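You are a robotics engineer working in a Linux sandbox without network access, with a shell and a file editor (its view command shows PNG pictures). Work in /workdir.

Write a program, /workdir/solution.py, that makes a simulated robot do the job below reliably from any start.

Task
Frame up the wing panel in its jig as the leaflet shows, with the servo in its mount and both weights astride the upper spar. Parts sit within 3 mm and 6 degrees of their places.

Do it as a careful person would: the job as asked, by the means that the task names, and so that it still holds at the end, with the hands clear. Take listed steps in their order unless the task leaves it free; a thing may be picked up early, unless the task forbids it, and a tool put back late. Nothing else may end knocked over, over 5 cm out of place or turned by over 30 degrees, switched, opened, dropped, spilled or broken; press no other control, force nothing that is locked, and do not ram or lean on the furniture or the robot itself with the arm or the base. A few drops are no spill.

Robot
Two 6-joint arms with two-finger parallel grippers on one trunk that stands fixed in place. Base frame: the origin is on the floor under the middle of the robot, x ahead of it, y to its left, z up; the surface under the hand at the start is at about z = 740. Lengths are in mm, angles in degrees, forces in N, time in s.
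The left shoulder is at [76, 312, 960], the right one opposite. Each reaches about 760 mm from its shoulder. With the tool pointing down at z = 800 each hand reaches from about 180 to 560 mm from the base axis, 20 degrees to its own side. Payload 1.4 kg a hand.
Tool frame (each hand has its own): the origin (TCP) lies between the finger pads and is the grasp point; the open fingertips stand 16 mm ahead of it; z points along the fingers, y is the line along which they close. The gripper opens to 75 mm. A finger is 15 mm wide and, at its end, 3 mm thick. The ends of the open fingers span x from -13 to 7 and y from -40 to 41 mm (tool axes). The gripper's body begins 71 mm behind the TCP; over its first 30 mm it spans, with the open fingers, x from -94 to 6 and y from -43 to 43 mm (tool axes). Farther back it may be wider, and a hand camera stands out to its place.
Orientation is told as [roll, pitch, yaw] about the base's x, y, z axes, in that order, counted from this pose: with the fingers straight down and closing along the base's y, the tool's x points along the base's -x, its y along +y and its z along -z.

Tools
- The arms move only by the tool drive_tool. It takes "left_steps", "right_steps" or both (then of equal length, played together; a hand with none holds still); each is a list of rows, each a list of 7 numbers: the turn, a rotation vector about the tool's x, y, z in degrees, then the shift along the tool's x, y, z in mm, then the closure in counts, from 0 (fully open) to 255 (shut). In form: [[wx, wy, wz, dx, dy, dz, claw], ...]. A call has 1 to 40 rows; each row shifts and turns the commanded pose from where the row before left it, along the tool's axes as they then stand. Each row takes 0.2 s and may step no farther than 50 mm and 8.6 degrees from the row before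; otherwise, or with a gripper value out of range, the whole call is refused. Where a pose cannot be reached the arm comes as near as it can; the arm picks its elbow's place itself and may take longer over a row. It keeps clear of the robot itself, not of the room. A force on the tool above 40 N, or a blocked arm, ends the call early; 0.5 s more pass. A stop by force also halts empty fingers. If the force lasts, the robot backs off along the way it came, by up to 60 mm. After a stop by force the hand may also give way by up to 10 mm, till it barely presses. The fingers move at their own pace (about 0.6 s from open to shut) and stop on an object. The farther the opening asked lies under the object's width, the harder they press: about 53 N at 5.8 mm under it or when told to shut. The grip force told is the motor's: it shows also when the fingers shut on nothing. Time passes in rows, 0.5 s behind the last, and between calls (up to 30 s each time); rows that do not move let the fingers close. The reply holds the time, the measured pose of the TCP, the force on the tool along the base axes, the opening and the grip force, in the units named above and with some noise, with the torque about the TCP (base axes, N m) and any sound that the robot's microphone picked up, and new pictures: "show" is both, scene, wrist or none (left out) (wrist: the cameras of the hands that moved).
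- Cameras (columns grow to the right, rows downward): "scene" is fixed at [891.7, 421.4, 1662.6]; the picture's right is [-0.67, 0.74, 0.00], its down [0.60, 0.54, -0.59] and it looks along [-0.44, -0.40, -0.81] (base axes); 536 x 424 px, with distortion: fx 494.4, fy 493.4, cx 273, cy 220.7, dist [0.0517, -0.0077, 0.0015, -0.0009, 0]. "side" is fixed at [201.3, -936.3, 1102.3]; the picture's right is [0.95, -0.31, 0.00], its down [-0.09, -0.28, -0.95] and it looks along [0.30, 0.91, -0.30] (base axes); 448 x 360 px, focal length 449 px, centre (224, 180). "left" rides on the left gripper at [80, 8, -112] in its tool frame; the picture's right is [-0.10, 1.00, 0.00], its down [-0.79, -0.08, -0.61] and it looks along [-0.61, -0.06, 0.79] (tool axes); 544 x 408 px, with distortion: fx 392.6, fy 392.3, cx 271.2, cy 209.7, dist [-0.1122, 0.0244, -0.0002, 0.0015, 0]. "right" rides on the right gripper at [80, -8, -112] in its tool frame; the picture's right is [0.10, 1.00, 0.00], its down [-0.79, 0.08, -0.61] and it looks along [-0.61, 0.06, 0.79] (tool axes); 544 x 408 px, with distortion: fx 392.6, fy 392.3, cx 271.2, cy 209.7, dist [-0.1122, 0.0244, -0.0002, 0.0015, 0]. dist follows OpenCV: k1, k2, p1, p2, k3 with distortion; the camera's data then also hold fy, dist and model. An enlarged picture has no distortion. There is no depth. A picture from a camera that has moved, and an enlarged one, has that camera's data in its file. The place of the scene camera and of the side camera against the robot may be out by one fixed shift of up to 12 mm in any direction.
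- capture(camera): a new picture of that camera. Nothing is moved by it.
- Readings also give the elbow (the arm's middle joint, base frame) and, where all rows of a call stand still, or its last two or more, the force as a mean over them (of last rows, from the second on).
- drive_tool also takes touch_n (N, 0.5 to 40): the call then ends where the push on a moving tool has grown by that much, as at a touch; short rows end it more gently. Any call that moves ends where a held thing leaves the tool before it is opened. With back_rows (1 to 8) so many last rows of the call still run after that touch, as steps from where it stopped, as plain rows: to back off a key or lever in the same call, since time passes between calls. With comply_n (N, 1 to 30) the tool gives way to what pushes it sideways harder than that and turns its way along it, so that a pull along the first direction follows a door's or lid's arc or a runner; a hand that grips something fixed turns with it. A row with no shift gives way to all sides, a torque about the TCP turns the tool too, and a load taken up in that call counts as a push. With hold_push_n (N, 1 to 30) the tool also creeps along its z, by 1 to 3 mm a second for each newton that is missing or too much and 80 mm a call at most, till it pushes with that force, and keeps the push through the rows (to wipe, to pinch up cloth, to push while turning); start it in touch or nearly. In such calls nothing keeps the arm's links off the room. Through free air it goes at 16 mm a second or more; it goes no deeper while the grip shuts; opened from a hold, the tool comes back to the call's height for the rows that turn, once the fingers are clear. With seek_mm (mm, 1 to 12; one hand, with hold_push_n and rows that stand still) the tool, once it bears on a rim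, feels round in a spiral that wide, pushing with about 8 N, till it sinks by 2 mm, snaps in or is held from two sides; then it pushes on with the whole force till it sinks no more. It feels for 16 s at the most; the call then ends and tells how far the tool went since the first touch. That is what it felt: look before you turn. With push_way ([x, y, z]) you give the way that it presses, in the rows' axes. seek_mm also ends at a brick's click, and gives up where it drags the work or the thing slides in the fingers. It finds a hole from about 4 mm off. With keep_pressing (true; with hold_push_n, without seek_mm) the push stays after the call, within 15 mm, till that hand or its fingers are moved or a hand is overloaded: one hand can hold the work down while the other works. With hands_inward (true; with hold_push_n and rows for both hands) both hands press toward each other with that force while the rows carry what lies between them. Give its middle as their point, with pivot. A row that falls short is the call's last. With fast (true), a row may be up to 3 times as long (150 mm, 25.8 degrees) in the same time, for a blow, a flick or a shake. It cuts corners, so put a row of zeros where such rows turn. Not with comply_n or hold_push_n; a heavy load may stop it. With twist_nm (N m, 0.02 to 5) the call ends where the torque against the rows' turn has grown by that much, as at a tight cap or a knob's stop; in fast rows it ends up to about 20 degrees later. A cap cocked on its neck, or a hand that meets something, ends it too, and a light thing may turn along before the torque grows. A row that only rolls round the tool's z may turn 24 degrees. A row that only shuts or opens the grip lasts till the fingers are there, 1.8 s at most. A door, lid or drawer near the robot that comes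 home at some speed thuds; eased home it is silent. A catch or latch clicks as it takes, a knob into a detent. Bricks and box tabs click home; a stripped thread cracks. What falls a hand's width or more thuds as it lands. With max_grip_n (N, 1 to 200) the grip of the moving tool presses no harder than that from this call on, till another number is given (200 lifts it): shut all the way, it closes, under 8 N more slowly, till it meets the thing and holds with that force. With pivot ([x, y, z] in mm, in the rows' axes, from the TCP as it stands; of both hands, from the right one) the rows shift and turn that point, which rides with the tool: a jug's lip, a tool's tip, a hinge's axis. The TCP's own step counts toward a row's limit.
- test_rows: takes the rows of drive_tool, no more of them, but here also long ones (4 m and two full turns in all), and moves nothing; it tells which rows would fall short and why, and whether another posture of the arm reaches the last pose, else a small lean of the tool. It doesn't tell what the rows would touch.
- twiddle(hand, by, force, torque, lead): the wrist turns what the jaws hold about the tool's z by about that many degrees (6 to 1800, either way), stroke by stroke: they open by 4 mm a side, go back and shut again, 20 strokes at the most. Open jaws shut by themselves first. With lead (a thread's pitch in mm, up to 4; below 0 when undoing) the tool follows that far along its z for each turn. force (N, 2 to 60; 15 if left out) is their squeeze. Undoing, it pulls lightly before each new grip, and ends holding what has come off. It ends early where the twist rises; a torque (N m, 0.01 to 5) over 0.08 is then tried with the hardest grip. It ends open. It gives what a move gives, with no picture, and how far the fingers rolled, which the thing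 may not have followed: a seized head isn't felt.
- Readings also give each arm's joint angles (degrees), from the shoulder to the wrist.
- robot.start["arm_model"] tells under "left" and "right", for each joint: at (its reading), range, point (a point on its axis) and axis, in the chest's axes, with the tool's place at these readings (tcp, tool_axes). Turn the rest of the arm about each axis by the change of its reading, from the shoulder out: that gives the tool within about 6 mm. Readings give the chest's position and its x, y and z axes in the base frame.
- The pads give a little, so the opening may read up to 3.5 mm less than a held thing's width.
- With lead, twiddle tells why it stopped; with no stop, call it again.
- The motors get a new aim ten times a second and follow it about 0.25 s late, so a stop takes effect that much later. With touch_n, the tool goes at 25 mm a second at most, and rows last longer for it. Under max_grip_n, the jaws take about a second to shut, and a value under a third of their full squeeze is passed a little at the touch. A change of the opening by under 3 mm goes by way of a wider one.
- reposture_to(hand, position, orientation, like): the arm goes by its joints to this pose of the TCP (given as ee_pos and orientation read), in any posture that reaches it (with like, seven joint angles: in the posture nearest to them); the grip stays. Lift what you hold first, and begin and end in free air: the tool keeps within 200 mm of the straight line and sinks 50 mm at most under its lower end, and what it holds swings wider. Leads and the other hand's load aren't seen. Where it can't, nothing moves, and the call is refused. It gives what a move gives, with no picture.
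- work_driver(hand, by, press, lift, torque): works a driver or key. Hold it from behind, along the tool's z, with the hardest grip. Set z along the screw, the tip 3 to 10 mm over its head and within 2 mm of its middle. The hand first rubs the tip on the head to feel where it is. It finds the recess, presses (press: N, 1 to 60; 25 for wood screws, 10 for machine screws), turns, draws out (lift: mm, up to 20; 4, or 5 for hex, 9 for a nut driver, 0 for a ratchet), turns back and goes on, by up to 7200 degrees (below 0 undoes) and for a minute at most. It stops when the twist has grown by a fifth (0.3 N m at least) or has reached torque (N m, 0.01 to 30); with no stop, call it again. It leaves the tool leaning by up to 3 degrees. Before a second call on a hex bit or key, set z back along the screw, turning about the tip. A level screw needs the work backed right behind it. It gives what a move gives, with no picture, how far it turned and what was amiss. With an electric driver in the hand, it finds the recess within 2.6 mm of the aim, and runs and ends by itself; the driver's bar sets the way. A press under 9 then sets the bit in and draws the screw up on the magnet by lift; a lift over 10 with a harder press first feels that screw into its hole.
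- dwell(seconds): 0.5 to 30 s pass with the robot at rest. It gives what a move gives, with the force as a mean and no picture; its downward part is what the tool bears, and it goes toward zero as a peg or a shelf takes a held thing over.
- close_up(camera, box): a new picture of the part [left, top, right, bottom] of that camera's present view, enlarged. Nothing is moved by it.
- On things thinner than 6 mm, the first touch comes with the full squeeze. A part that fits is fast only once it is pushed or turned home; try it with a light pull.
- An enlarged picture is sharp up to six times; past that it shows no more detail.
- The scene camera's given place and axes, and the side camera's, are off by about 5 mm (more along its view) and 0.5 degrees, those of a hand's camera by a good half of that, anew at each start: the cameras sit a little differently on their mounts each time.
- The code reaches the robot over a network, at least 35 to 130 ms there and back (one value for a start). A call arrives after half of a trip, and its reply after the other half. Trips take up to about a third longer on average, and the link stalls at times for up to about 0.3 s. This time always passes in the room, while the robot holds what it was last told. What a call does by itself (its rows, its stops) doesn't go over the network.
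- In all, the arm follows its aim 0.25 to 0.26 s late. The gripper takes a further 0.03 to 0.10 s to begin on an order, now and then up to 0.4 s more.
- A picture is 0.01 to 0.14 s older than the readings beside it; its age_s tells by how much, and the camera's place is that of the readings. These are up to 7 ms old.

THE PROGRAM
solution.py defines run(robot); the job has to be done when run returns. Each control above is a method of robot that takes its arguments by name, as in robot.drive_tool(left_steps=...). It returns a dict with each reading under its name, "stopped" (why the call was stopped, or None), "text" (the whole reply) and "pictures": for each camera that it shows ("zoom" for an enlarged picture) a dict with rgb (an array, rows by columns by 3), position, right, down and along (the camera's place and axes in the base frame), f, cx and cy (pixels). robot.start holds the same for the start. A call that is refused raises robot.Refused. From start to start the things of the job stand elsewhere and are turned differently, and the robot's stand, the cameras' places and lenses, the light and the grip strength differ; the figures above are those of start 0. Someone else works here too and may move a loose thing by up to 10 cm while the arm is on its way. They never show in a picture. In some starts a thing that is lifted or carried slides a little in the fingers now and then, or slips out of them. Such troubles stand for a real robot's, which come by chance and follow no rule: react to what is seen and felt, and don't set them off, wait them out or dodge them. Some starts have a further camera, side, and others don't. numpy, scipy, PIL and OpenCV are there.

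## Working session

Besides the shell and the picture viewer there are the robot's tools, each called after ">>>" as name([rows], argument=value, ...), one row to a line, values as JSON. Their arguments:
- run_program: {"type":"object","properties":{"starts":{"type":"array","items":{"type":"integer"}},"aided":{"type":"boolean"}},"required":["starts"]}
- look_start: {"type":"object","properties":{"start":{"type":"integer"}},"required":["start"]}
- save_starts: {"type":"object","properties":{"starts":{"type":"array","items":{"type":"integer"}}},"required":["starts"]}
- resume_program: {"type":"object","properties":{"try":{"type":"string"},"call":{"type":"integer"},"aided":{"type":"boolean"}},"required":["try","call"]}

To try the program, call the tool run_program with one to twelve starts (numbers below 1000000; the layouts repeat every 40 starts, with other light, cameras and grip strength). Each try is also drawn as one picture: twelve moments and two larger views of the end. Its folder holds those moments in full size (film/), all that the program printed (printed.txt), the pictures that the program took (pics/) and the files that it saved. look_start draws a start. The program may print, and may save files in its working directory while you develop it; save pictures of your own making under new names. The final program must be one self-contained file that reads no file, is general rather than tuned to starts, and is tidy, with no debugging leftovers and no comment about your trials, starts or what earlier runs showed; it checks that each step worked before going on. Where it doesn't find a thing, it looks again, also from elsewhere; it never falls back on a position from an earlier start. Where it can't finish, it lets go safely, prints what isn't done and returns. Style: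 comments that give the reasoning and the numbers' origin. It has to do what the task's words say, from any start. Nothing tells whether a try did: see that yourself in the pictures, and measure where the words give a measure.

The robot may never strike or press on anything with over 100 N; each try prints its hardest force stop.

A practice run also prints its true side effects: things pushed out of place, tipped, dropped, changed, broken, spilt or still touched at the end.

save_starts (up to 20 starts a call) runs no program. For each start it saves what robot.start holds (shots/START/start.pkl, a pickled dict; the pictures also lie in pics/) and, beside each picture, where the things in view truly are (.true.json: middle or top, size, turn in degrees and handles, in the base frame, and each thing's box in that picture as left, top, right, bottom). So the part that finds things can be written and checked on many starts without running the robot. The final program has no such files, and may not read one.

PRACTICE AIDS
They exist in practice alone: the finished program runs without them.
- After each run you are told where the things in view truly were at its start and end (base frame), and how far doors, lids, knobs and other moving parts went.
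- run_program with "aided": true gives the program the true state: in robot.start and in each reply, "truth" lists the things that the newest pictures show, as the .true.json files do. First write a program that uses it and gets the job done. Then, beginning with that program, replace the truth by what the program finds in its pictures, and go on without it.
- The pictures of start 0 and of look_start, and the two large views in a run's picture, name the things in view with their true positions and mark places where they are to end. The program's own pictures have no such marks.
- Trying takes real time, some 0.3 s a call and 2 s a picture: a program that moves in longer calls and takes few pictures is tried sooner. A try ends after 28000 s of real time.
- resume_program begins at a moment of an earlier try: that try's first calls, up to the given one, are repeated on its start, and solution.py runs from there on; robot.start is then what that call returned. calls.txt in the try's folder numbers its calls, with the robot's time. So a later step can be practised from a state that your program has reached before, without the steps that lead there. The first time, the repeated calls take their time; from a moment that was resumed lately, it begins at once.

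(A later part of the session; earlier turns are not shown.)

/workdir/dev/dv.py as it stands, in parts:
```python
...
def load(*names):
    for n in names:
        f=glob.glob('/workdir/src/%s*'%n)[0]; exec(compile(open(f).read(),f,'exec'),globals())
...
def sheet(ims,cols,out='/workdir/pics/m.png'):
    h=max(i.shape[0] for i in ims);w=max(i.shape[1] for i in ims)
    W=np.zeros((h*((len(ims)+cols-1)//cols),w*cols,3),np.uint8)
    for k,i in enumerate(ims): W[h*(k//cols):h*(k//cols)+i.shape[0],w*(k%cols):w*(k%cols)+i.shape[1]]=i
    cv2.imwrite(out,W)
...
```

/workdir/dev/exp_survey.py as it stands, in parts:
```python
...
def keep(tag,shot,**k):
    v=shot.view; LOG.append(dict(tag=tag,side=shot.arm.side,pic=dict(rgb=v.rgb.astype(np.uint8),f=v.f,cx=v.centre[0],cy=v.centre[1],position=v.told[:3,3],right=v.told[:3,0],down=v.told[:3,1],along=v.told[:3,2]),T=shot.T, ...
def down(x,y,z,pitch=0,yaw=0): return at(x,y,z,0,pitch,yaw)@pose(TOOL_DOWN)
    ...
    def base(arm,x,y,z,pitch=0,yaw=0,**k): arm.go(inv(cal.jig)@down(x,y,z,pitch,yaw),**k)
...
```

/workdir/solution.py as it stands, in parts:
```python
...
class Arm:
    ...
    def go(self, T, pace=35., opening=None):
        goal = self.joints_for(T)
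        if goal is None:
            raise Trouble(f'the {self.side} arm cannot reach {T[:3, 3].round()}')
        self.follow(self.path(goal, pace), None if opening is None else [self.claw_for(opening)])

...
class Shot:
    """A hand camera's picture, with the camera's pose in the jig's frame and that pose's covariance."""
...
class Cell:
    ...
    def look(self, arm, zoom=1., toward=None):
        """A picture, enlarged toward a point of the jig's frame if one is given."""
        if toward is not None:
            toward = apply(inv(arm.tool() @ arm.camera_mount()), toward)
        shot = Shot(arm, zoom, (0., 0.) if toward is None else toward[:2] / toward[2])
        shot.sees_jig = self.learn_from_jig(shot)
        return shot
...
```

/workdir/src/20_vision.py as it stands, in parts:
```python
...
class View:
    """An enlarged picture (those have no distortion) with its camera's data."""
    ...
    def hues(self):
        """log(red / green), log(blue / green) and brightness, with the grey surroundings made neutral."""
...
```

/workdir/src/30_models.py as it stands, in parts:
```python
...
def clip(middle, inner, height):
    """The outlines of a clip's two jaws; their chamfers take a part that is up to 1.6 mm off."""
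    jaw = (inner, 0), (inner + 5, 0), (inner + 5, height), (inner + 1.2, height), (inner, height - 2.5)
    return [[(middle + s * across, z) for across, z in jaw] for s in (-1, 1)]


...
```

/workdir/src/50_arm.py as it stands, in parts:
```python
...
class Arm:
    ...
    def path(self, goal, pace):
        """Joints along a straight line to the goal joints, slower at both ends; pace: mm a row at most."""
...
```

```bash
cd /workdir; cat src/50_arm.py src/60_cell.py dev/exp_survey.py dev/show.py
```

```text
# ======================================================================================
# Moving.  Friction acts joint by joint, so the arms are steered in joint space.
# ======================================================================================

class Trouble(Exception):
    """A step did not go as planned."""


class Arm:
    """One arm.  Poses given to it are true poses of the tool in the jig's frame."""

    LAG = np.array([.2, .5, .4, .4, .42, .35])     # degrees by which friction makes a joint trail its aim

    def __init__(self, robot, side, calibration):
        start = robot.start
        self.robot, self.side, self.calibration = robot, side, calibration
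        self.chain = Chain(start['arm_model'][side], np.array([0., 0., start['chest position'][2]]).round())
        self.q = np.array(start[side + '_joint angles'])[JOINTS]
        self.aim = self.note(start)        # the commanded pose, from which the next row steps
        self.aimed, self.sag = self.q.copy(), np.zeros(6)
        self.lens = start['pictures'][side]
        self.mount = inv(self.aim) @ View(self.lens).told
        self.claw, self.load = 0, None

    def note(self, reply):
        read = at(*reply[self.side + '_ee_pos'], *reply[self.side + '_orientation']) @ pose(TOOL_DOWN)
        q = self.chain.solve(read, np.array(reply[self.side + '_joint angles'])[JOINTS])[0]
        self.calibration.drift(self.side, abs(q - self.q).max())
        self.q, self.opening = q, reply[self.side + '_gripper_width']
        return read

    def tool(self):
        return inv(self.calibration.jig) @ self.chain.pose(self.calibration.true_joints(self.side, self.chain, self.q))

    def camera_mount(self):
        return self.mount @ from_twist(self.calibration.part(self.side, Calibration.MOUNT))

    def joints_for(self, T, near=None):
        """The readings at which the tool truly has this pose, or None if it is out of reach."""
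        q, miss = self.chain.solve(self.calibration.jig @ T, near)
        return 2 * q - self.calibration.true_joints(self.side, self.chain, q) if miss < .2 else None

    def ease(self, T):
        q = self.joints_for(T)
        return -1. if q is None else self.chain.ease(q)

    def play(self, aims, claws=None, **options):
        """Drives through joint aims, one row each."""
        rows = []
        for i, q in enumerate(aims):
            T = self.chain.pose(q)
            step = to_twist(inv(self.aim) @ T)
            self.aim, self.aimed = T, np.array(q)
            self.claw = self.claw if claws is None else claws[min(i, len(claws) - 1)]
            rows.append([*map(float, step[:3] / DEG), *map(float, step[3:]), int(self.claw)])
        for first in range(0, len(rows), 40):
            reply = self.robot.drive_tool(**{self.side + '_steps': rows[first:first + 40]}, **options)
            read = self.note(reply)
            if reply['stopped']:           # the rest was not played: the command now stands where the tool is
                self.aim, self.aimed, self.sag = read, self.q.copy(), np.zeros(6)
                raise Trouble(f'the {self.side} arm was stopped: {reply["stopped"]}')

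    def path(self, goal, pace):
        """Joints along a straight line to the goal joints, slower at both ends; pace: mm a row at most."""
        start, A, B = self.q, self.chain.pose(self.q), self.chain.pose(goal)
        distance, angle = gap(A, B)
        rows = int(np.ceil(max(distance / pace, max(angle, abs(goal - start).max()) / 4.5) * 1.5 + .5))
        path = []
        for share in .5 - .5 * np.cos(np.pi * np.arange(1, rows) / rows):
            q = start + (goal - start) * share
            on_line, miss = self.chain.solve(pose(self.chain.pose(q)[:3, :3], A[:3, 3] + (B - A)[:3, 3] * share), q)
            path.append(on_line if miss < .2 else q)
        return path + [goal]

    def follow(self, path, claws=None):
        """Plays a path with each joint's aim led by its friction lag, and learns the joints' sag."""
        before, aims, where = self.q, [], self.q.copy()
        lead = np.clip(self.aimed - self.q - self.sag, -self.LAG, self.LAG)
        sense = np.zeros(6)
        for q in path:
            moves = abs(q - where) > .03
            sense, where = np.where(moves, np.sign(q - where), sense), np.where(moves, q, where)
            aims.append(where + self.sag + np.where(sense != 0, sense * self.LAG, lead))
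        self.play(aims, claws)
        lead = self.aimed - self.q - self.sag
        moved = abs(self.q - before) > .08
        self.sag += .5 * np.clip(lead - np.where(moved, sense * self.LAG, np.clip(lead, -self.LAG, self.LAG)), -.8, .8)

    def go(self, T, pace=35., opening=None):
        goal = self.joints_for(T)
        if goal is None:
            raise Trouble(f'the {self.side} arm cannot reach {T[:3, 3].round()}')
        self.follow(self.path(goal, pace), None if opening is None else [self.claw_for(opening)])

    @staticmethod
    def claw_for(opening):
        return int(round(np.interp(opening, (0, 12.3, 28, 51.1, 75), (255, 215, 160, 80, 0))))

    def trim(self, T, point=(0, 0, 0), weights=(2., 2., 2., 1., 1., .3)):
        """One correction toward a pose, for a point of the tool; weights per degree and mm, in the jig's axes.

        Shoulder and elbow move in jerks of half a degree, so small errors are left to the other joints.
        """
        now, J = self.tool(), self.chain.jacobian(self.q)[1]
        P = at(*point)
        scale = np.array(weights) / (DEG, DEG, DEG, 1, 1, 1)
        into_jig = scale[:, None] * adjoint(pose(now[:3, :3]))
        miss, J = into_jig @ to_twist(inv(now @ P) @ T @ P), into_jig @ adjoint(inv(P)) @ J
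        step = np.linalg.solve(J.T @ J + .02 * np.eye(6), J.T @ miss)
        J = J * (abs(step) > (0, .3, .3, 0, 0, 0))
        step = np.linalg.solve(J.T @ J + .02 * np.eye(6), J.T @ miss)
        return step, np.linalg.norm(J @ step)

    def settle(self, T, tolerance=.5, tries=4, **how):
        for _ in range(tries):
            step, gain = self.trim(T, **how)
            if gain < tolerance:
                break
            self.follow([self.q + step] * 2)
# ======================================================================================
# The work cell: what lies where, and looking at it with the hands' cameras.
# ======================================================================================

class Thing:
    """A part or fixture.  Its pose T is in the jig's frame, or in the tool's while a hand holds it."""

    def __init__(self, name, solid, T=None, cov=None):
        self.name, self.solid, self.T, self.cov = name, solid, T, cov
        self.holder, self.placed = None, False

    def where(self):
        return self.T if self.holder is None else self.holder.tool() @ self.T


class Shot:
    """A hand camera's picture, with the camera's pose in the jig's frame and that pose's covariance."""

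    def __init__(self, arm, zoom=1., toward=(0., 0.)):
        height, width = arm.lens['rgb'].shape[:2]
        half = np.array([width, height]) / 2 / zoom
        middle = np.clip(np.array(toward) * arm.lens['f'] + (arm.lens['cx'], arm.lens['cy']),
                         half, (width, height) - half)
        frame = np.r_[middle - half, middle + half].round().astype(int).tolist()
        self.arm, self.view = arm, View(arm.robot.close_up(camera=arm.side, box=frame)['pictures']['zoom'])
        arm.q = arm.chain.solve(self.view.told @ inv(arm.mount), arm.q)[0]
        self.refresh()

    def refresh(self):
        calibration = self.arm.calibration
        self.T, self.H = calibration.camera(self.arm.side, self.arm.chain, self.arm.mount, self.arm.q)
        self.cov = self.H @ calibration.cov @ self.H.T

    def ground(self, pixels, z):
        """Where the rays through pixels meet the level z."""
        rays = self.view.rays(pixels) @ self.T[:3, :3].T
        return self.T[:3, 3] + rays * (z - self.T[2, 3]) / np.minimum(rays[..., 2:], -.05)


def floored(information, degrees, mm):
    """Information that claims no more than this accuracy."""
    return np.linalg.solve(np.eye(6) + information @ spread(degrees, mm), information)


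class Cell:
    def __init__(self, robot):
        self.calibration = Calibration()
        self.left, self.right = (Arm(robot, side, self.calibration) for side in ('left', 'right'))
        self.jig = Thing('jig', JIG, np.eye(4))
        self.things = [self.jig, Thing('mat', MAT, np.eye(4))]

    def other(self, arm):
        return self.left if arm is self.right else self.right

    def scenery(self, shot, without=()):
        """All that is known to be about, in the camera's frame."""
        into = inv(shot.T)
        things = [(t.solid, into @ t.where()) for t in self.things if t.T is not None and t not in without]
        for arm in self.left, self.right:
            tool = into @ arm.tool()
            things += [(hand_solid(arm.opening), tool), (WRIST, tool)]
        return things

    def fit(self, shot, solid, T, cov, without=()):
        """Tracks a solid expected at T in the jig's frame, allowing for the camera's own uncertainty."""
        seen = inv(shot.T) @ T
        sighting = track(shot.view, solid, seen, cov + carried(inv(seen), shot.cov),
                         self.scenery(shot, without), shot.T[2, :3])
        sighting.T = shot.T @ sighting.T
        return sighting

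    def learn_from_jig(self, shot):
        """Corrects the calibration by what the picture shows of the jig; False if it shows too little."""
        seen, view = inv(shot.T), shot.view
        cov = carried(shot.T, shot.cov) + spread(.03, .15)
        others = self.scenery(shot, [self.jig])
        best = Sighting(seen, cov)
        if np.trace(cov[3:, 3:]) < 8 ** 2:
            best = track(view, JIG, seen, 2 * cov, others, seen[:3, 2])
        if not best.good(.6, 60):
            red, blue, light = view.hues()
            spots = np.array([patch.mean(0) for patch in blobs((blue - red > .55) & (light > 25), 6)])
            if len(spots) >= 6:
                for T in match_spots(view, spots, CLIPS, seen, 1.5 * cov + carried(shot.T, spread(1, 2))):
                    moved_by = T @ inv(seen)
                    around = [(s, S if s.paints[0] == PAINT['finger'] else moved_by @ S) for s, S in others]
                    best = max(best, track(view, JIG, T, spread(.7, 1.5), around, T[:3, 2]), key=lambda s: s.count)
        if not best.good(.6, 60):
            return False
        information = floored(best.information, .03, .1)
        back = adjoint(inv(best.T))
        self.calibration.update(shot.H, to_twist(seen @ inv(best.T)), back.T @ information @ back)
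        shot.refresh()
        return True

    def learn_from_fingers(self, arm):
        """Finds the fingertips in the hand's own camera, which tells how that camera sits on the hand."""
        shot = Shot(arm, 2., (0, .08))
        seen, fingers = inv(arm.camera_mount()), hand_solid(arm.opening, 'black')
        best = track(shot.view, fingers, seen, spread(.5, 2.5), [(WRIST, seen)], shot.T[2, :3])
        if best.good(.5, 60):
            H, back = np.zeros_like(shot.H), adjoint(inv(best.T))
            H[:, self.calibration.first[arm.side] + Calibration.MOUNT] = np.eye(6)
            self.calibration.update(H, to_twist(seen @ inv(best.T)), back.T @ floored(best.information, .4, .25) @ back)
        return best.good(.5, 60)

    def look(self, arm, zoom=1., toward=None):
        """A picture, enlarged toward a point of the jig's frame if one is given."""
        if toward is not None:
            toward = apply(inv(arm.tool() @ arm.camera_mount()), toward)
        shot = Shot(arm, zoom, (0., 0.) if toward is None else toward[:2] / toward[2])
        shot.sees_jig = self.learn_from_jig(shot)
        return shot
import pickle
LOG=[]
def keep(tag,shot,**k):
    v=shot.view; LOG.append(dict(tag=tag,side=shot.arm.side,pic=dict(rgb=v.rgb.astype(np.uint8),f=v.f,cx=v.centre[0],cy=v.centre[1],position=v.told[:3,3],right=v.told[:3,0],down=v.told[:3,1],along=v.told[:3,2]),T=shot.T,cov=shot.cov,width=shot.arm.opening,mount=shot.arm.mount,mount2=shot.arm.camera_mount(),q=shot.arm.q,**k))
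def down(x,y,z,pitch=0,yaw=0): return at(x,y,z,0,pitch,yaw)@pose(TOOL_DOWN)
def run(robot):
    np.set_printoptions(precision=2,suppress=True,linewidth=170)
    c=Cell(robot); cal=c.calibration; cal.jig=at(467,-85,766); cal.cov[:6,:6]=spread([.05,.05,3],[50,60,2]); L,R=c.left,c.right
    def base(arm,x,y,z,pitch=0,yaw=0,**k): arm.go(inv(cal.jig)@down(x,y,z,pitch,yaw),**k)
    base(L,270,400,960,opening=36); base(R,340,-110,960,opening=36)
    s=c.look(R); keep('jig',s); print(s.sees_jig,cal.jig[:3,3],end=' ')
    R.go(down(-60,-30,70,-10)); print(c.look(R).sees_jig,end=' '); keep('own',Shot(R,2.,(0,.08)))
    R.go(down(-30,-50,70,-20,70)); print(c.look(R).sees_jig,end=' '); base(R,280,-330,950)
    L.go(down(-100,150,120,-15,-15)); print(c.look(L).sees_jig,end=' '); keep('own',Shot(L,2.,(0,.08)))
    L.go(down(-70,150,90,-20,-70)); print(c.look(L).sees_jig,cal.jig[:3,3]); base(L,270,400,960)
    found=[]
    for arm,y in ((R,-330),(R,-110),(L,110),(L,340)):
        if arm is L and y==110: base(R,280,-330,950)
        base(arm,280,y,950,15,opening=0); s=c.look(arm); keep('survey',s)
        r,b,l=s.view.hues(); d=Drawing(s.view,c.scenery(s),s.T[2,:3]); free=cv2.dilate(((d.paint==PAINT['finger'])|(d.owner==0)).astype(np.uint8),np.ones((9,9)))==0
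        for name,m in (('mount',(r>.6)&(b>-.3)),('weight',(b<-.6)&(r<.45)),('servo',(l<.42*np.median(l))&(abs(r)<.25))):
            for p in blobs(cv2.morphologyEx((m&free).astype(np.uint8),cv2.MORPH_OPEN,np.ones((7,7))),120):
                g=s.ground(p.mean(0),-2); size=np.ptp(s.ground(p,-2),axis=0).max()
                if size<75 and -270<g[0]<140 and not(g[0]>-45 and 185<g[1]<440) and not any(np.linalg.norm(g-f[1])<35 and f[0]==name for f in found): found.append((name,g))
    print([(n,g[:2].round()) for n,g in found])
    last=L
    for name,g in sorted(found,key=lambda f:-f[1][1])[:6]:
        arm=L if apply(cal.jig,g)[1]>0 else R
        if arm is not last: base(last,280,400 if last is L else -330,950); last=arm
        q=arm.chain.guess(cal.jig@at(*g)@pose(TOOL_DOWN)); az=np.degrees(np.arctan2(*(apply(cal.jig,g)-arm.chain.points[0])[1::-1]))
        for dy in ((-60,60,0) if name=='servo' else (-60,60)):
            for pitch,k in ((-25,-10),(-10,15),(0,30)):
                T=at(g[0],g[1],55,yaw=az+dy)@down(k,0,0,pitch)
                if arm.ease(T)>3:
                    arm.go(T); p=apply(inv(arm.tool()@arm.camera_mount()),g); keep(name,Shot(arm,2.5,p[:2]/p[2]),g=g); break
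    pickle.dump(LOG,open('log.pkl','wb'))
import sys; sys.path.insert(0,'/workdir/dev')
from dv import *
L=pickle.load(open(sys.argv[1],'rb')); tags=sys.argv[2].split(','); cols=int(sys.argv[3]); ims=[]
for i,e in enumerate(L):
    if e['tag'] in tags or str(i) in tags:
        im=e['pic']['rgb'][...,::-1].copy(); cv2.putText(im,str(i),(5,20),0,.7,(0,255,255),2); ims.append(im)
sheet(ims,cols)
```

```bash
cd /workdir; cat dev/dv.py | head -70; ls runs/012_start2 runs/012_start2/pics | head -40; python3 - <<'E'
import pickle
for r in ('012_start2','012_start4'):
    L=pickle.load(open(f'/workdir/runs/{r}/log.pkl','rb')); print([(i,e['tag']) for i,e in enumerate(L)])
E
```

```text
import numpy as np, cv2, pickle, glob, json, time, os
from scipy.spatial.transform import Rotation
from scipy.optimize import least_squares
np.set_printoptions(precision=2,suppress=True,linewidth=170)
def load(*names):
    for n in names:
        f=glob.glob('/workdir/src/%s*'%n)[0]; exec(compile(open(f).read(),f,'exec'),globals())
load('10','20','30','40')
def overlay(view,edges_list,scale=2):
    im=cv2.resize(view.rgb.astype(np.uint8),None,fx=scale,fy=scale,interpolation=cv2.INTER_CUBIC)[...,::-1].copy()
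    for s in edges_list:
        if not hasattr(s,'edges'): continue
        e=s.edges; P=view.project(apply(s.T@inv(e.T),e.points))
        for p,f in zip(P,s.found):
            cv2.circle(im,tuple(np.round(((p+.5)*scale-.5)*8).astype(int)),8,(0,255,0) if f else (0,0,255),-1,cv2.LINE_AA,3)
    return im
def sheet(ims,cols,out='/workdir/pics/m.png'):
    h=max(i.shape[0] for i in ims);w=max(i.shape[1] for i in ims)
    W=np.zeros((h*((len(ims)+cols-1)//cols),w*cols,3),np.uint8)
    for k,i in enumerate(ims): W[h*(k//cols):h*(k//cols)+i.shape[0],w*(k%cols):w*(k%cols)+i.shape[1]]=i
    cv2.imwrite(out,W)
def tool_pose(r,h): return pose(at(0,0,0,*r[h+'_orientation'])[:3,:3]@TOOL_DOWN,r[h+'_ee_pos'])
def bundle(views,make,params,free,others,riders=(),rounds=4,sig=3.,verbose=True,cov=None,tie=None):
    """views: have .T (solid in camera), .up; fits params + per-view poses"""
    for it in range(rounds):
        S=make(params); D=[(make({**params,k:params[k]+.01}).corners-S.corners)/.01 for k in free]
        H=np.eye(len(free))/sig**2; g=np.zeros(len(free)); sh=[]
        for v in views:
            c=cov if cov is not None else spread(.3,1.)
            s=track(v,S,v.T,c,others(v),v.up,riders); v.T=s.T; v.s=s; sh.append(s.share)
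            if s.share<.3: continue
            e=Edges(v,Drawing(v,[(S,v.T)]+[(a,v.T@b) for a,b in riders]+others(v),v.up),S,v.T,6,spacing=3)
            w,off,_=e.weigh(np.zeros(len(e.points)),[3,2,1.5,1,1,1,1,1][it]); J=e.jacobian()
            A=np.stack([(J[:,3:]*(d[e.edge[:,0]]*(1-e.share[:,None])+d[e.edge[:,1]]*e.share[:,None])).sum(1) for d in D],1)
            w=w*.3; Hpp=(J.T*w)@J+np.linalg.inv(c)*(1e-2 if cov is None else 1); Hpa=(J.T*w)@A
            H+=(A.T*w)@A-Hpa.T@np.linalg.solve(Hpp,Hpa); g+=(A.T*w)@off-Hpa.T@np.linalg.solve(Hpp,(J.T*w)@off)
        d=np.linalg.solve(H,g); sd=np.sqrt(np.diag(np.linalg.inv(H)))
        for k,x in zip(free,d): params[k]+=x
        if verbose: print('share %.2f'%np.mean(sh),'min %.2f'%min(sh))
    print(' '.join('%s=%.2f(%.2f)'%(k,params[k],s) for k,s in zip(free,sd)))
    return params
def plot(series,w=800,h=260,title=''):
    im=np.full((h,w,3),255,np.uint8); X=np.concatenate([np.asarray(s[0],float) for s in series]);Y=np.concatenate([np.asarray(s[1],float) for s in series])
    x0,x1,y0,y1=X.min(),X.max(),Y.min(),Y.max(); f=lambda x,y:(int(45+(x-x0)/(x1-x0+1e-9)*(w-55)),int(h-20-(y-y0)/(y1-y0+1e-9)*(h-35)))
    for y in np.linspace(y0,y1,5): cv2.putText(im,'%.2f'%y,(0,f(x0,y)[1]),0,.4,(0,0,0)); cv2.line(im,f(x0,y),f(x1,y),(225,225,225))
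    for x in np.linspace(x0,x1,6): cv2.putText(im,'%.1f'%x,(f(x,y0)[0]-20,h-3),0,.4,(0,0,0))
    for (x,y),c in zip(series,[(200,0,0),(0,0,220),(0,150,0),(150,0,150),(0,150,150),(0,0,0)]*5):
        P=np.array([f(a,b) for a,b in zip(x,y)]); cv2.polylines(im,[P],False,c,1,cv2.LINE_AA)
        for p in P: cv2.circle(im,tuple(map(int,p)),2,c,-1)
    cv2.putText(im,title,(60,14),0,.5,(0,0,0)); return im
runs/012_start2:
calls.txt
film.png
log.pkl
printed.txt
solution.py
[(0, 'jig'), (1, 'own'), (2, 'own'), (3, 'survey'), (4, 'survey'), (5, 'survey'), (6, 'survey'), (7, 'weight'), (8, 'weight'), (9, 'weight'), (10, 'weight'), (11, 'mount'), (12, 'mount')]
[(0, 'jig'), (1, 'own'), (2, 'own'), (3, 'survey'), (4, 'survey'), (5, 'survey'), (6, 'survey'), (7, 'weight'), (8, 'weight'), (9, 'weight'), (10, 'weight'), (11, 'servo'), (12, 'servo'), (13, 'servo'), (14, 'mount'), (15, 'mount'), (16, 'servo'), (17, 'servo'), (18, 'servo'), (19, 'servo'), (20, 'servo'), (21, 'servo')]ls: cannot access 'runs/012_start2/pics': No such file or directory
```

```bash
cd /workdir; cat > /tmp/t1.py <<'E'
import sys; sys.path.insert(0,'/workdir/dev')
from dv import *
ims=[]
for r in ('012_start2','012_start4'):
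    L=pickle.load(open(f'/workdir/runs/{r}/log.pkl','rb'))
    for e in L[3:5]:
        v=View(e['pic']); rr,b,l=v.hues()
        bg=cv2.morphologyEx(l,cv2.MORPH_CLOSE,np.ones((61,61)))
        bg=cv2.medianBlur(l.astype(np.uint8),91).astype(np.float32)
        ratio=(l+10)/(bg+10)
        m=(ratio<.66)&(abs(rr)<.25)&(abs(b)<.25)
        im=v.rgb.astype(np.uint8)[...,::-1].copy(); im[m]=(0,0,255)
        ims.append(np.vstack([im[:200],cv2.cvtColor(np.clip(ratio*160,0,255).astype(np.uint8),cv2.COLOR_GRAY2BGR)[:200]]))
sheet(ims,4)
E
python3 /tmp/t1.py
```

```text
(no output)
```

View /workdir/pics/m.png

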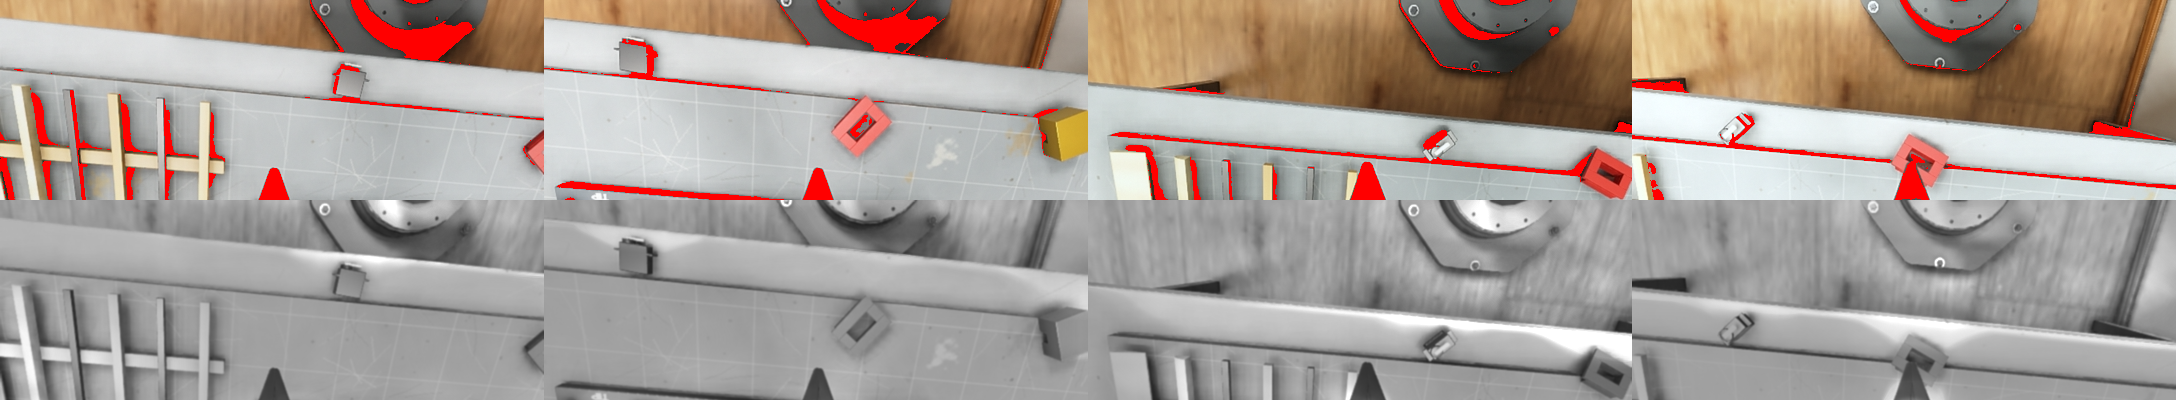

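```bash
cd /workdir; python3 dev/show.py runs/012_start4/log.pkl servo,weight 5; python3 -c "
import cv2; im=cv2.imread('/workdir/pics/m.png'); cv2.imwrite('/workdir/pics/m.png',cv2.resize(im,None,fx=.7,fy=.7,interpolation=cv2.INTER_AREA))"
```

```text
(no output)
```

View /workdir/pics/m.png

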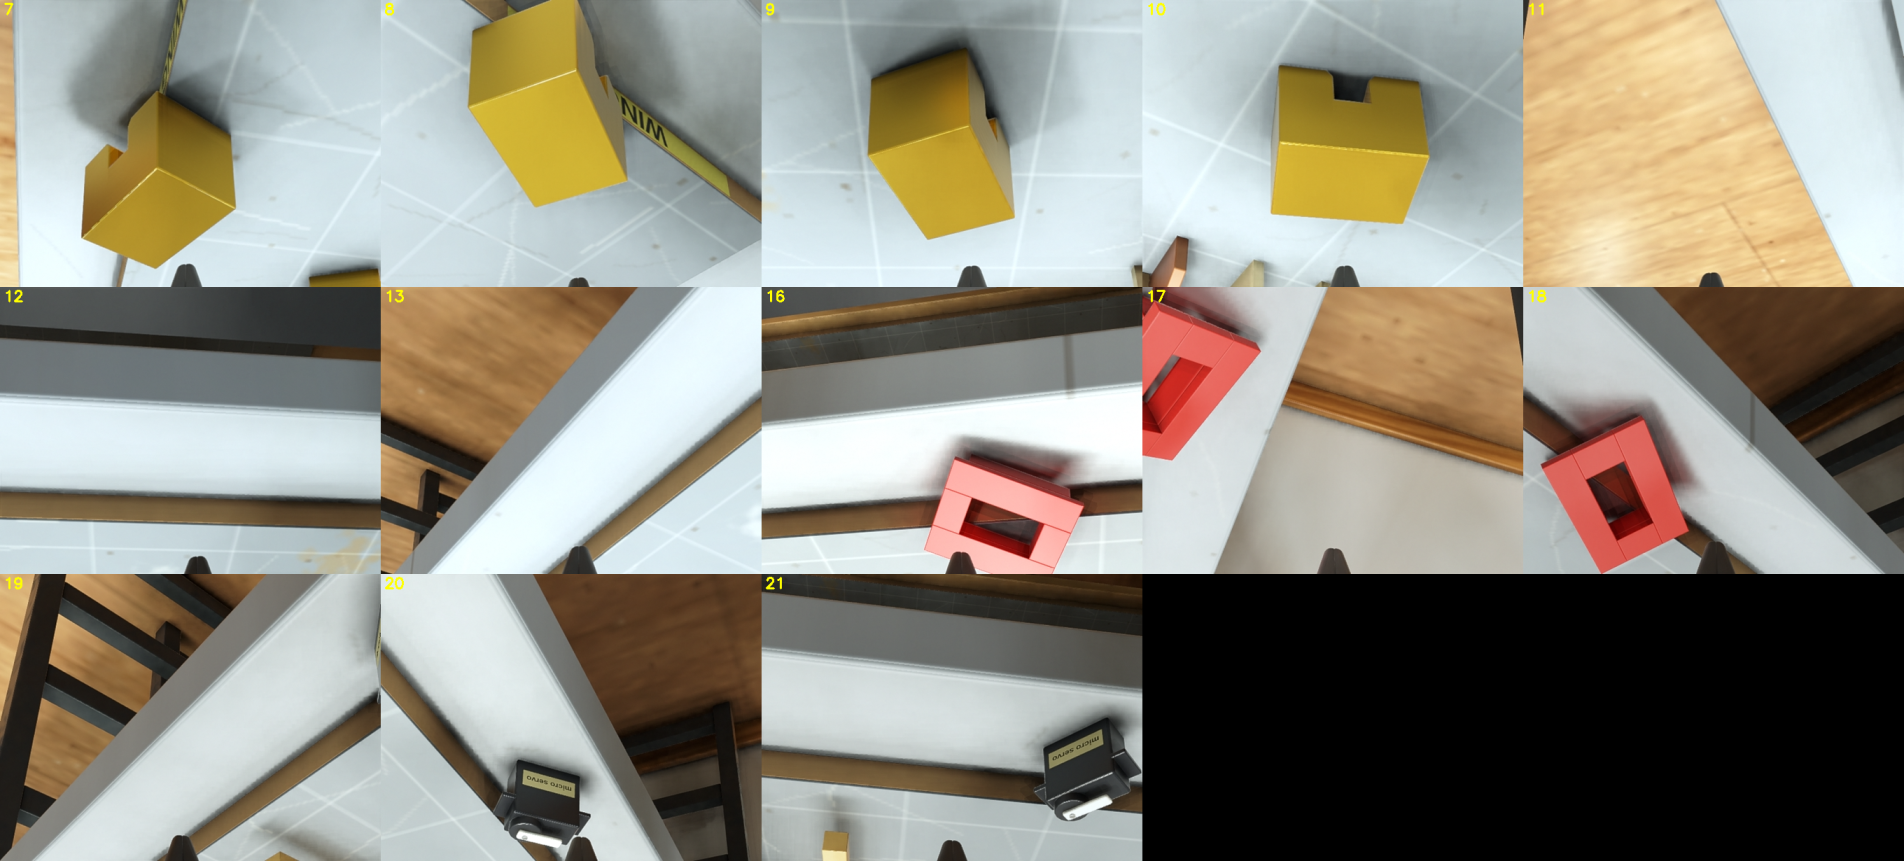

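```bash
cd /workdir; python3 - <<'E'
import sys; sys.path.insert(0,'/workdir/dev')
from dv import *
ims=[]
for n in range(20):
    s=pickle.load(open(f'shots/{n}/start.pkl','rb')); p=s['pictures']['scene']
    im=p['rgb'][...,::-1].copy()
    # crop round the bench's near edge
    R=np.array([p['right'],p['down'],p['along']]); c=R@(np.array([330,0,750])-p['position']); u=(c[:2]/c[2]*p['f']+(p['cx'],p['cy'])).astype(int)
    x0=np.clip(u[0]-190,0,im.shape[1]-380); y0=np.clip(u[1]-130,0,im.shape[0]-260)
    im=im[y0:y0+260,x0:x0+380].copy(); cv2.putText(im,str(n),(5,20),0,.7,(0,255,255),2); ims.append(im)
sheet(ims,5)
E
```

```text
(no output)
```

View /workdir/pics/m.png

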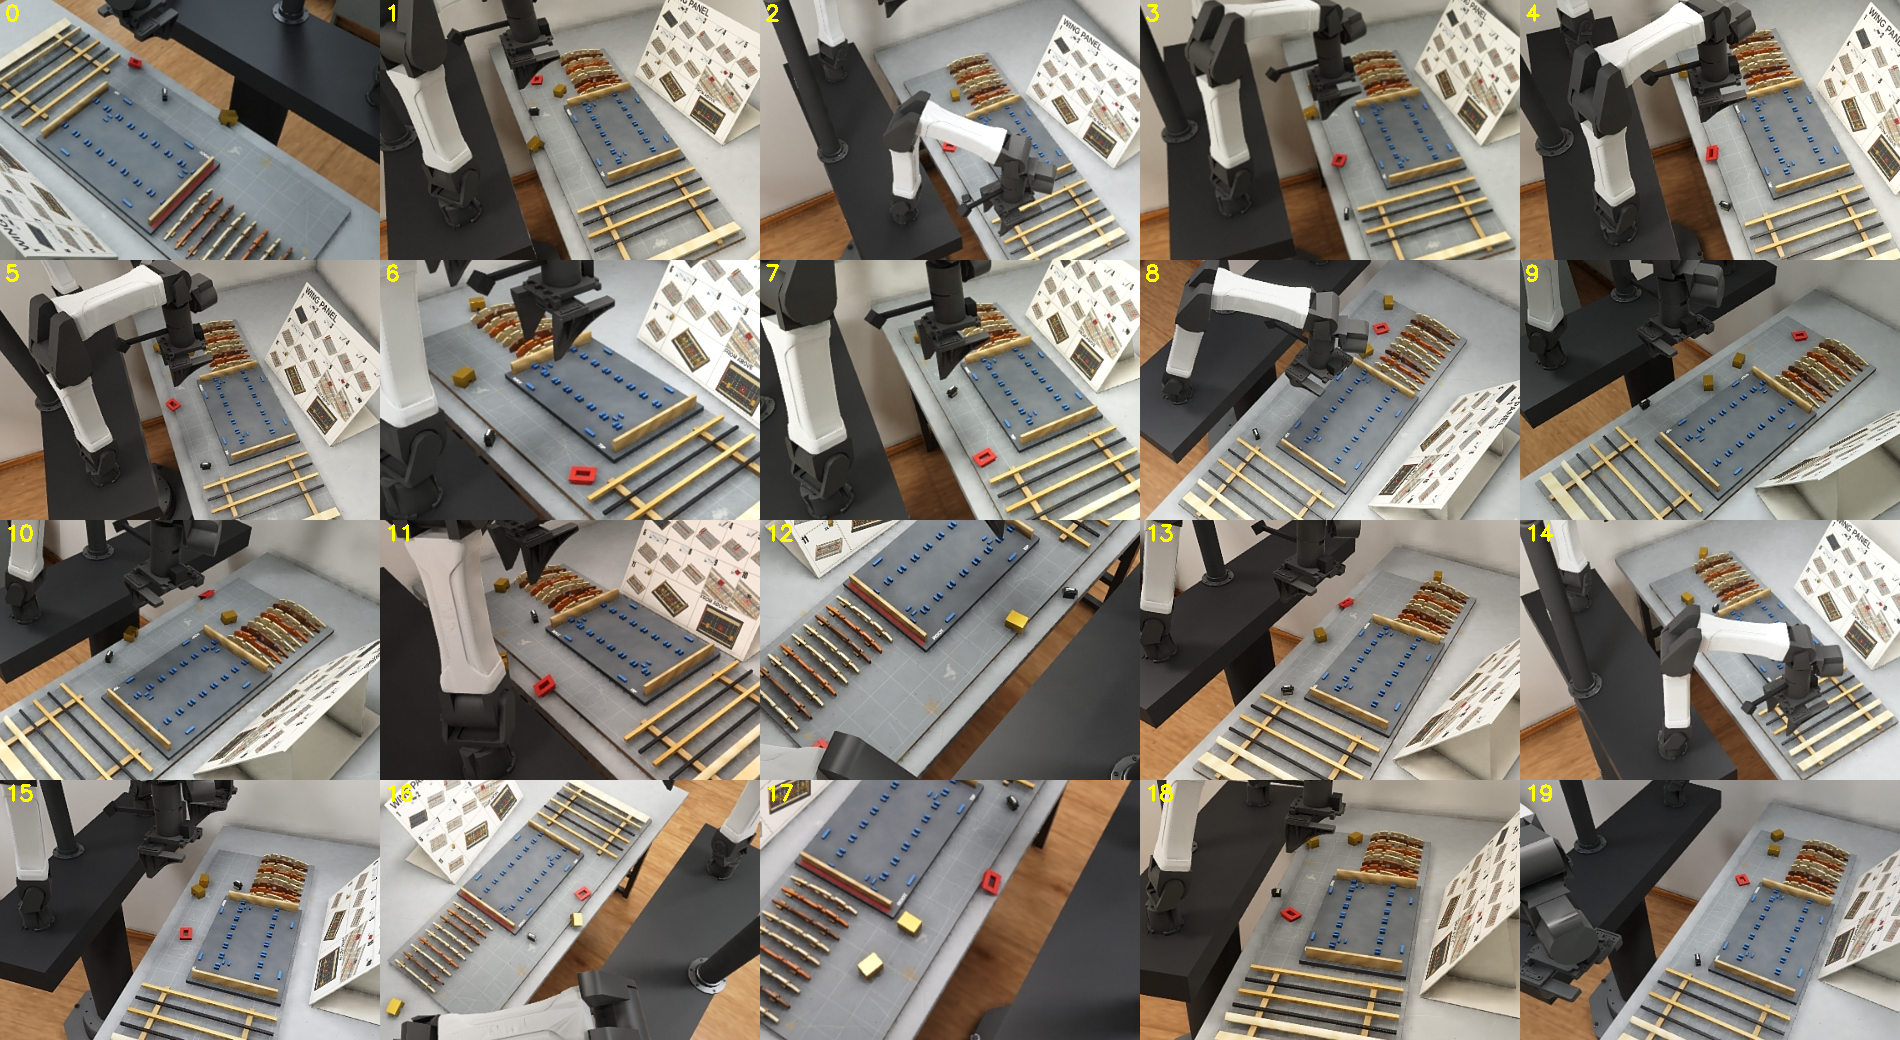

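```bash
cd /workdir; python3 - <<'E'
import json,glob
for n in (1,3,5,6,0):
    seen=set()
    for f in sorted(glob.glob(f'shots/{n}/pics/*.true.json')):
        d=json.load(open(f))
        L=d if isinstance(d,list) else d.get('things',d)
        for t in L:
            if 'lead' in t['name'] and t['name'] not in seen: seen.add(t['name']); print(n,f[-20:],t)
E
ls shots/1 shots/1/pics; python3 - <<'E'
import sys; sys.path.insert(0,'/workdir/dev')
from dv import *
ims=[]
for n in (1,3,5,6):
    s=pickle.load(open(f'shots/{n}/start.pkl','rb'))
    for c in ('scene','side'):
        if c in s['pictures']: ims.append(s['pictures'][c]['rgb'][...,::-1].copy())
sheet(ims,4)
E
```

```text
1 s/000_left.true.json {'name': 'leading edge strip', 'centre': [546.0, -612.0, 746.0], 'size': [312.0, 12.0, 13.0], 'yaw': 13.0, 'tilt': 0, 'foot_top_z': [740.0, 753.0]}
3 s/000_left.true.json {'name': 'leading edge strip', 'centre': [476.0, -612.0, 746.0], 'size': [312.0, 12.0, 13.0], 'yaw': 167.0, 'tilt': 0, 'foot_top_z': [740.0, 753.0]}
5 s/000_left.true.json {'name': 'leading edge strip', 'centre': [472.0, -693.0, 746.0], 'size': [312.0, 12.0, 13.0], 'yaw': -7.0, 'tilt': 0, 'foot_top_z': [740.0, 753.0]}
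6 s/000_left.true.json {'name': 'leading edge strip', 'centre': [463.0, -650.0, 746.0], 'size': [312.0, 12.0, 13.0], 'yaw': -176.0, 'tilt': 0, 'foot_top_z': [740.0, 753.0]}
0 s/000_left.true.json {'name': 'leading edge strip', 'centre': [432.0, -430.0, 770.0], 'size': [312.0, 12.0, 13.0], 'yaw': 0.0, 'tilt': 0, 'foot_top_z': [764.0, 777.0]}
shots/1:
pics
start.pkl

shots/1/pics:
000_left.json
000_left.png
000_left.true.json
000_right.json
000_right.png
000_right.true.json
000_scene.json
000_scene.png
000_scene.true.json
000_side.json
000_side.png
000_side.true.json
```

View /workdir/pics/m.png

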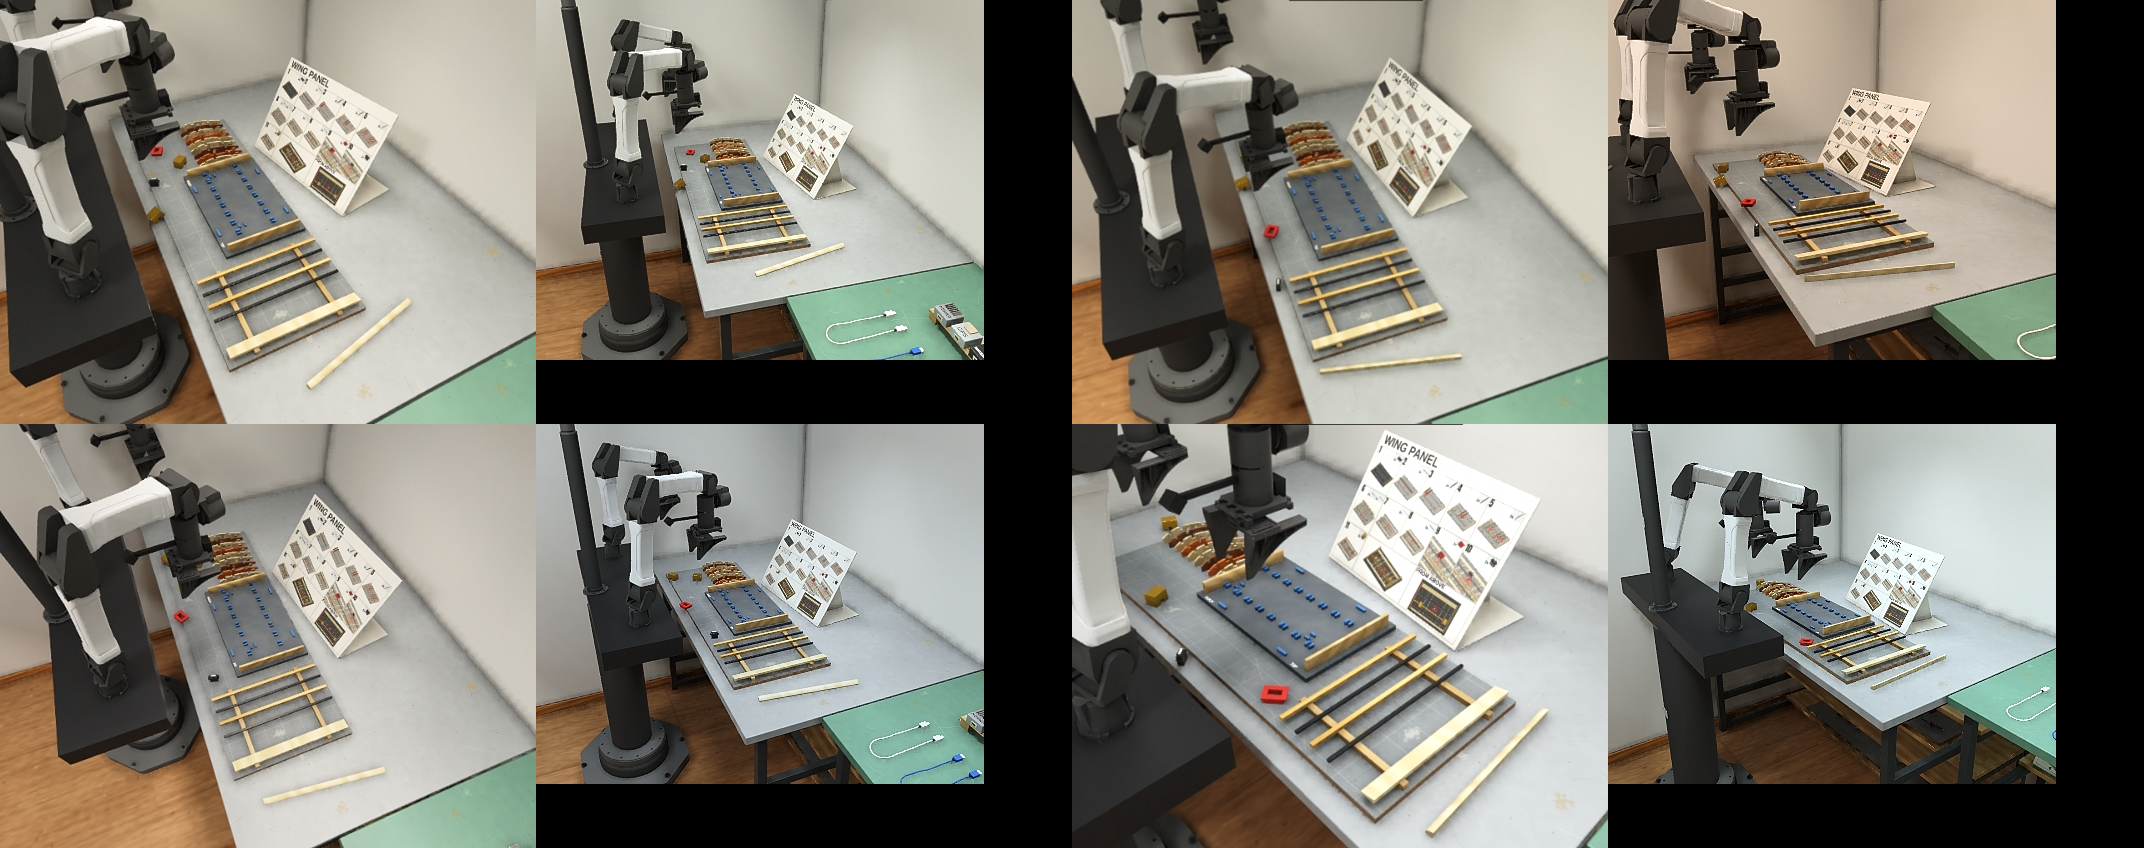

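```bash
cd /workdir; python3 - <<'E'
s=open('dev/exp_survey.py').read()
s=s.replace("base(arm,280,y,950,15,opening=0)","base(arm,250,y,930,0,opening=0)")
s=s.replace("        for name,m in (","        bg=cv2.medianBlur(l.astype(np.uint8),91).astype(np.float32); bench=((abs(r)<.12)&(abs(b)<.15)&(l>.7*np.median(l))).astype(np.float32); bench=cv2.blur(bench,(71,71))>.55\n        for name,m in (")
s=s.replace("('servo',(l<.42*np.median(l))&(abs(r)<.25))","('servo',(l<.55*bg)&(abs(r)<.2)&(abs(b)<.25)&bench)")
s=s.replace("np.ones((7,7))),120)","np.ones((5,5))),60)")
s=s.replace("and not(g[0]>-45 and 185<g[1]<440)","and not(g[0]>-45 and 185<g[1]<440) and not (name=='servo' and g[0]>-195 and g[1]<-205)")
s=s.replace("    last=L\n","    last=L; found=[f for f in found if f[0]=='servo'][:2]\n")
s=s.replace("((-60,60,0) if name=='servo' else (-60,60))","(-100,-50,0,50,100)")
s=s.replace("keep(name,Shot(arm,2.5,p[:2]/p[2]),g=g)","keep(name,Shot(arm,3,p[:2]/p[2]),g=g)")
s=s.replace("    pickle.dump","    base(last,280,400 if last is L else -330,950); R.go(down(40,-150,120,-45,20)); keep('leaflet',c.look(R)); R.go(down(-50,-420,110,-20,-20)); keep('le',c.look(R))\n    pickle.dump")
open('dev/exp_survey.py','w').write(s)
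E
cat src/[0-6]* dev/exp_survey.py > solution.py
```

```text
(no output)
```

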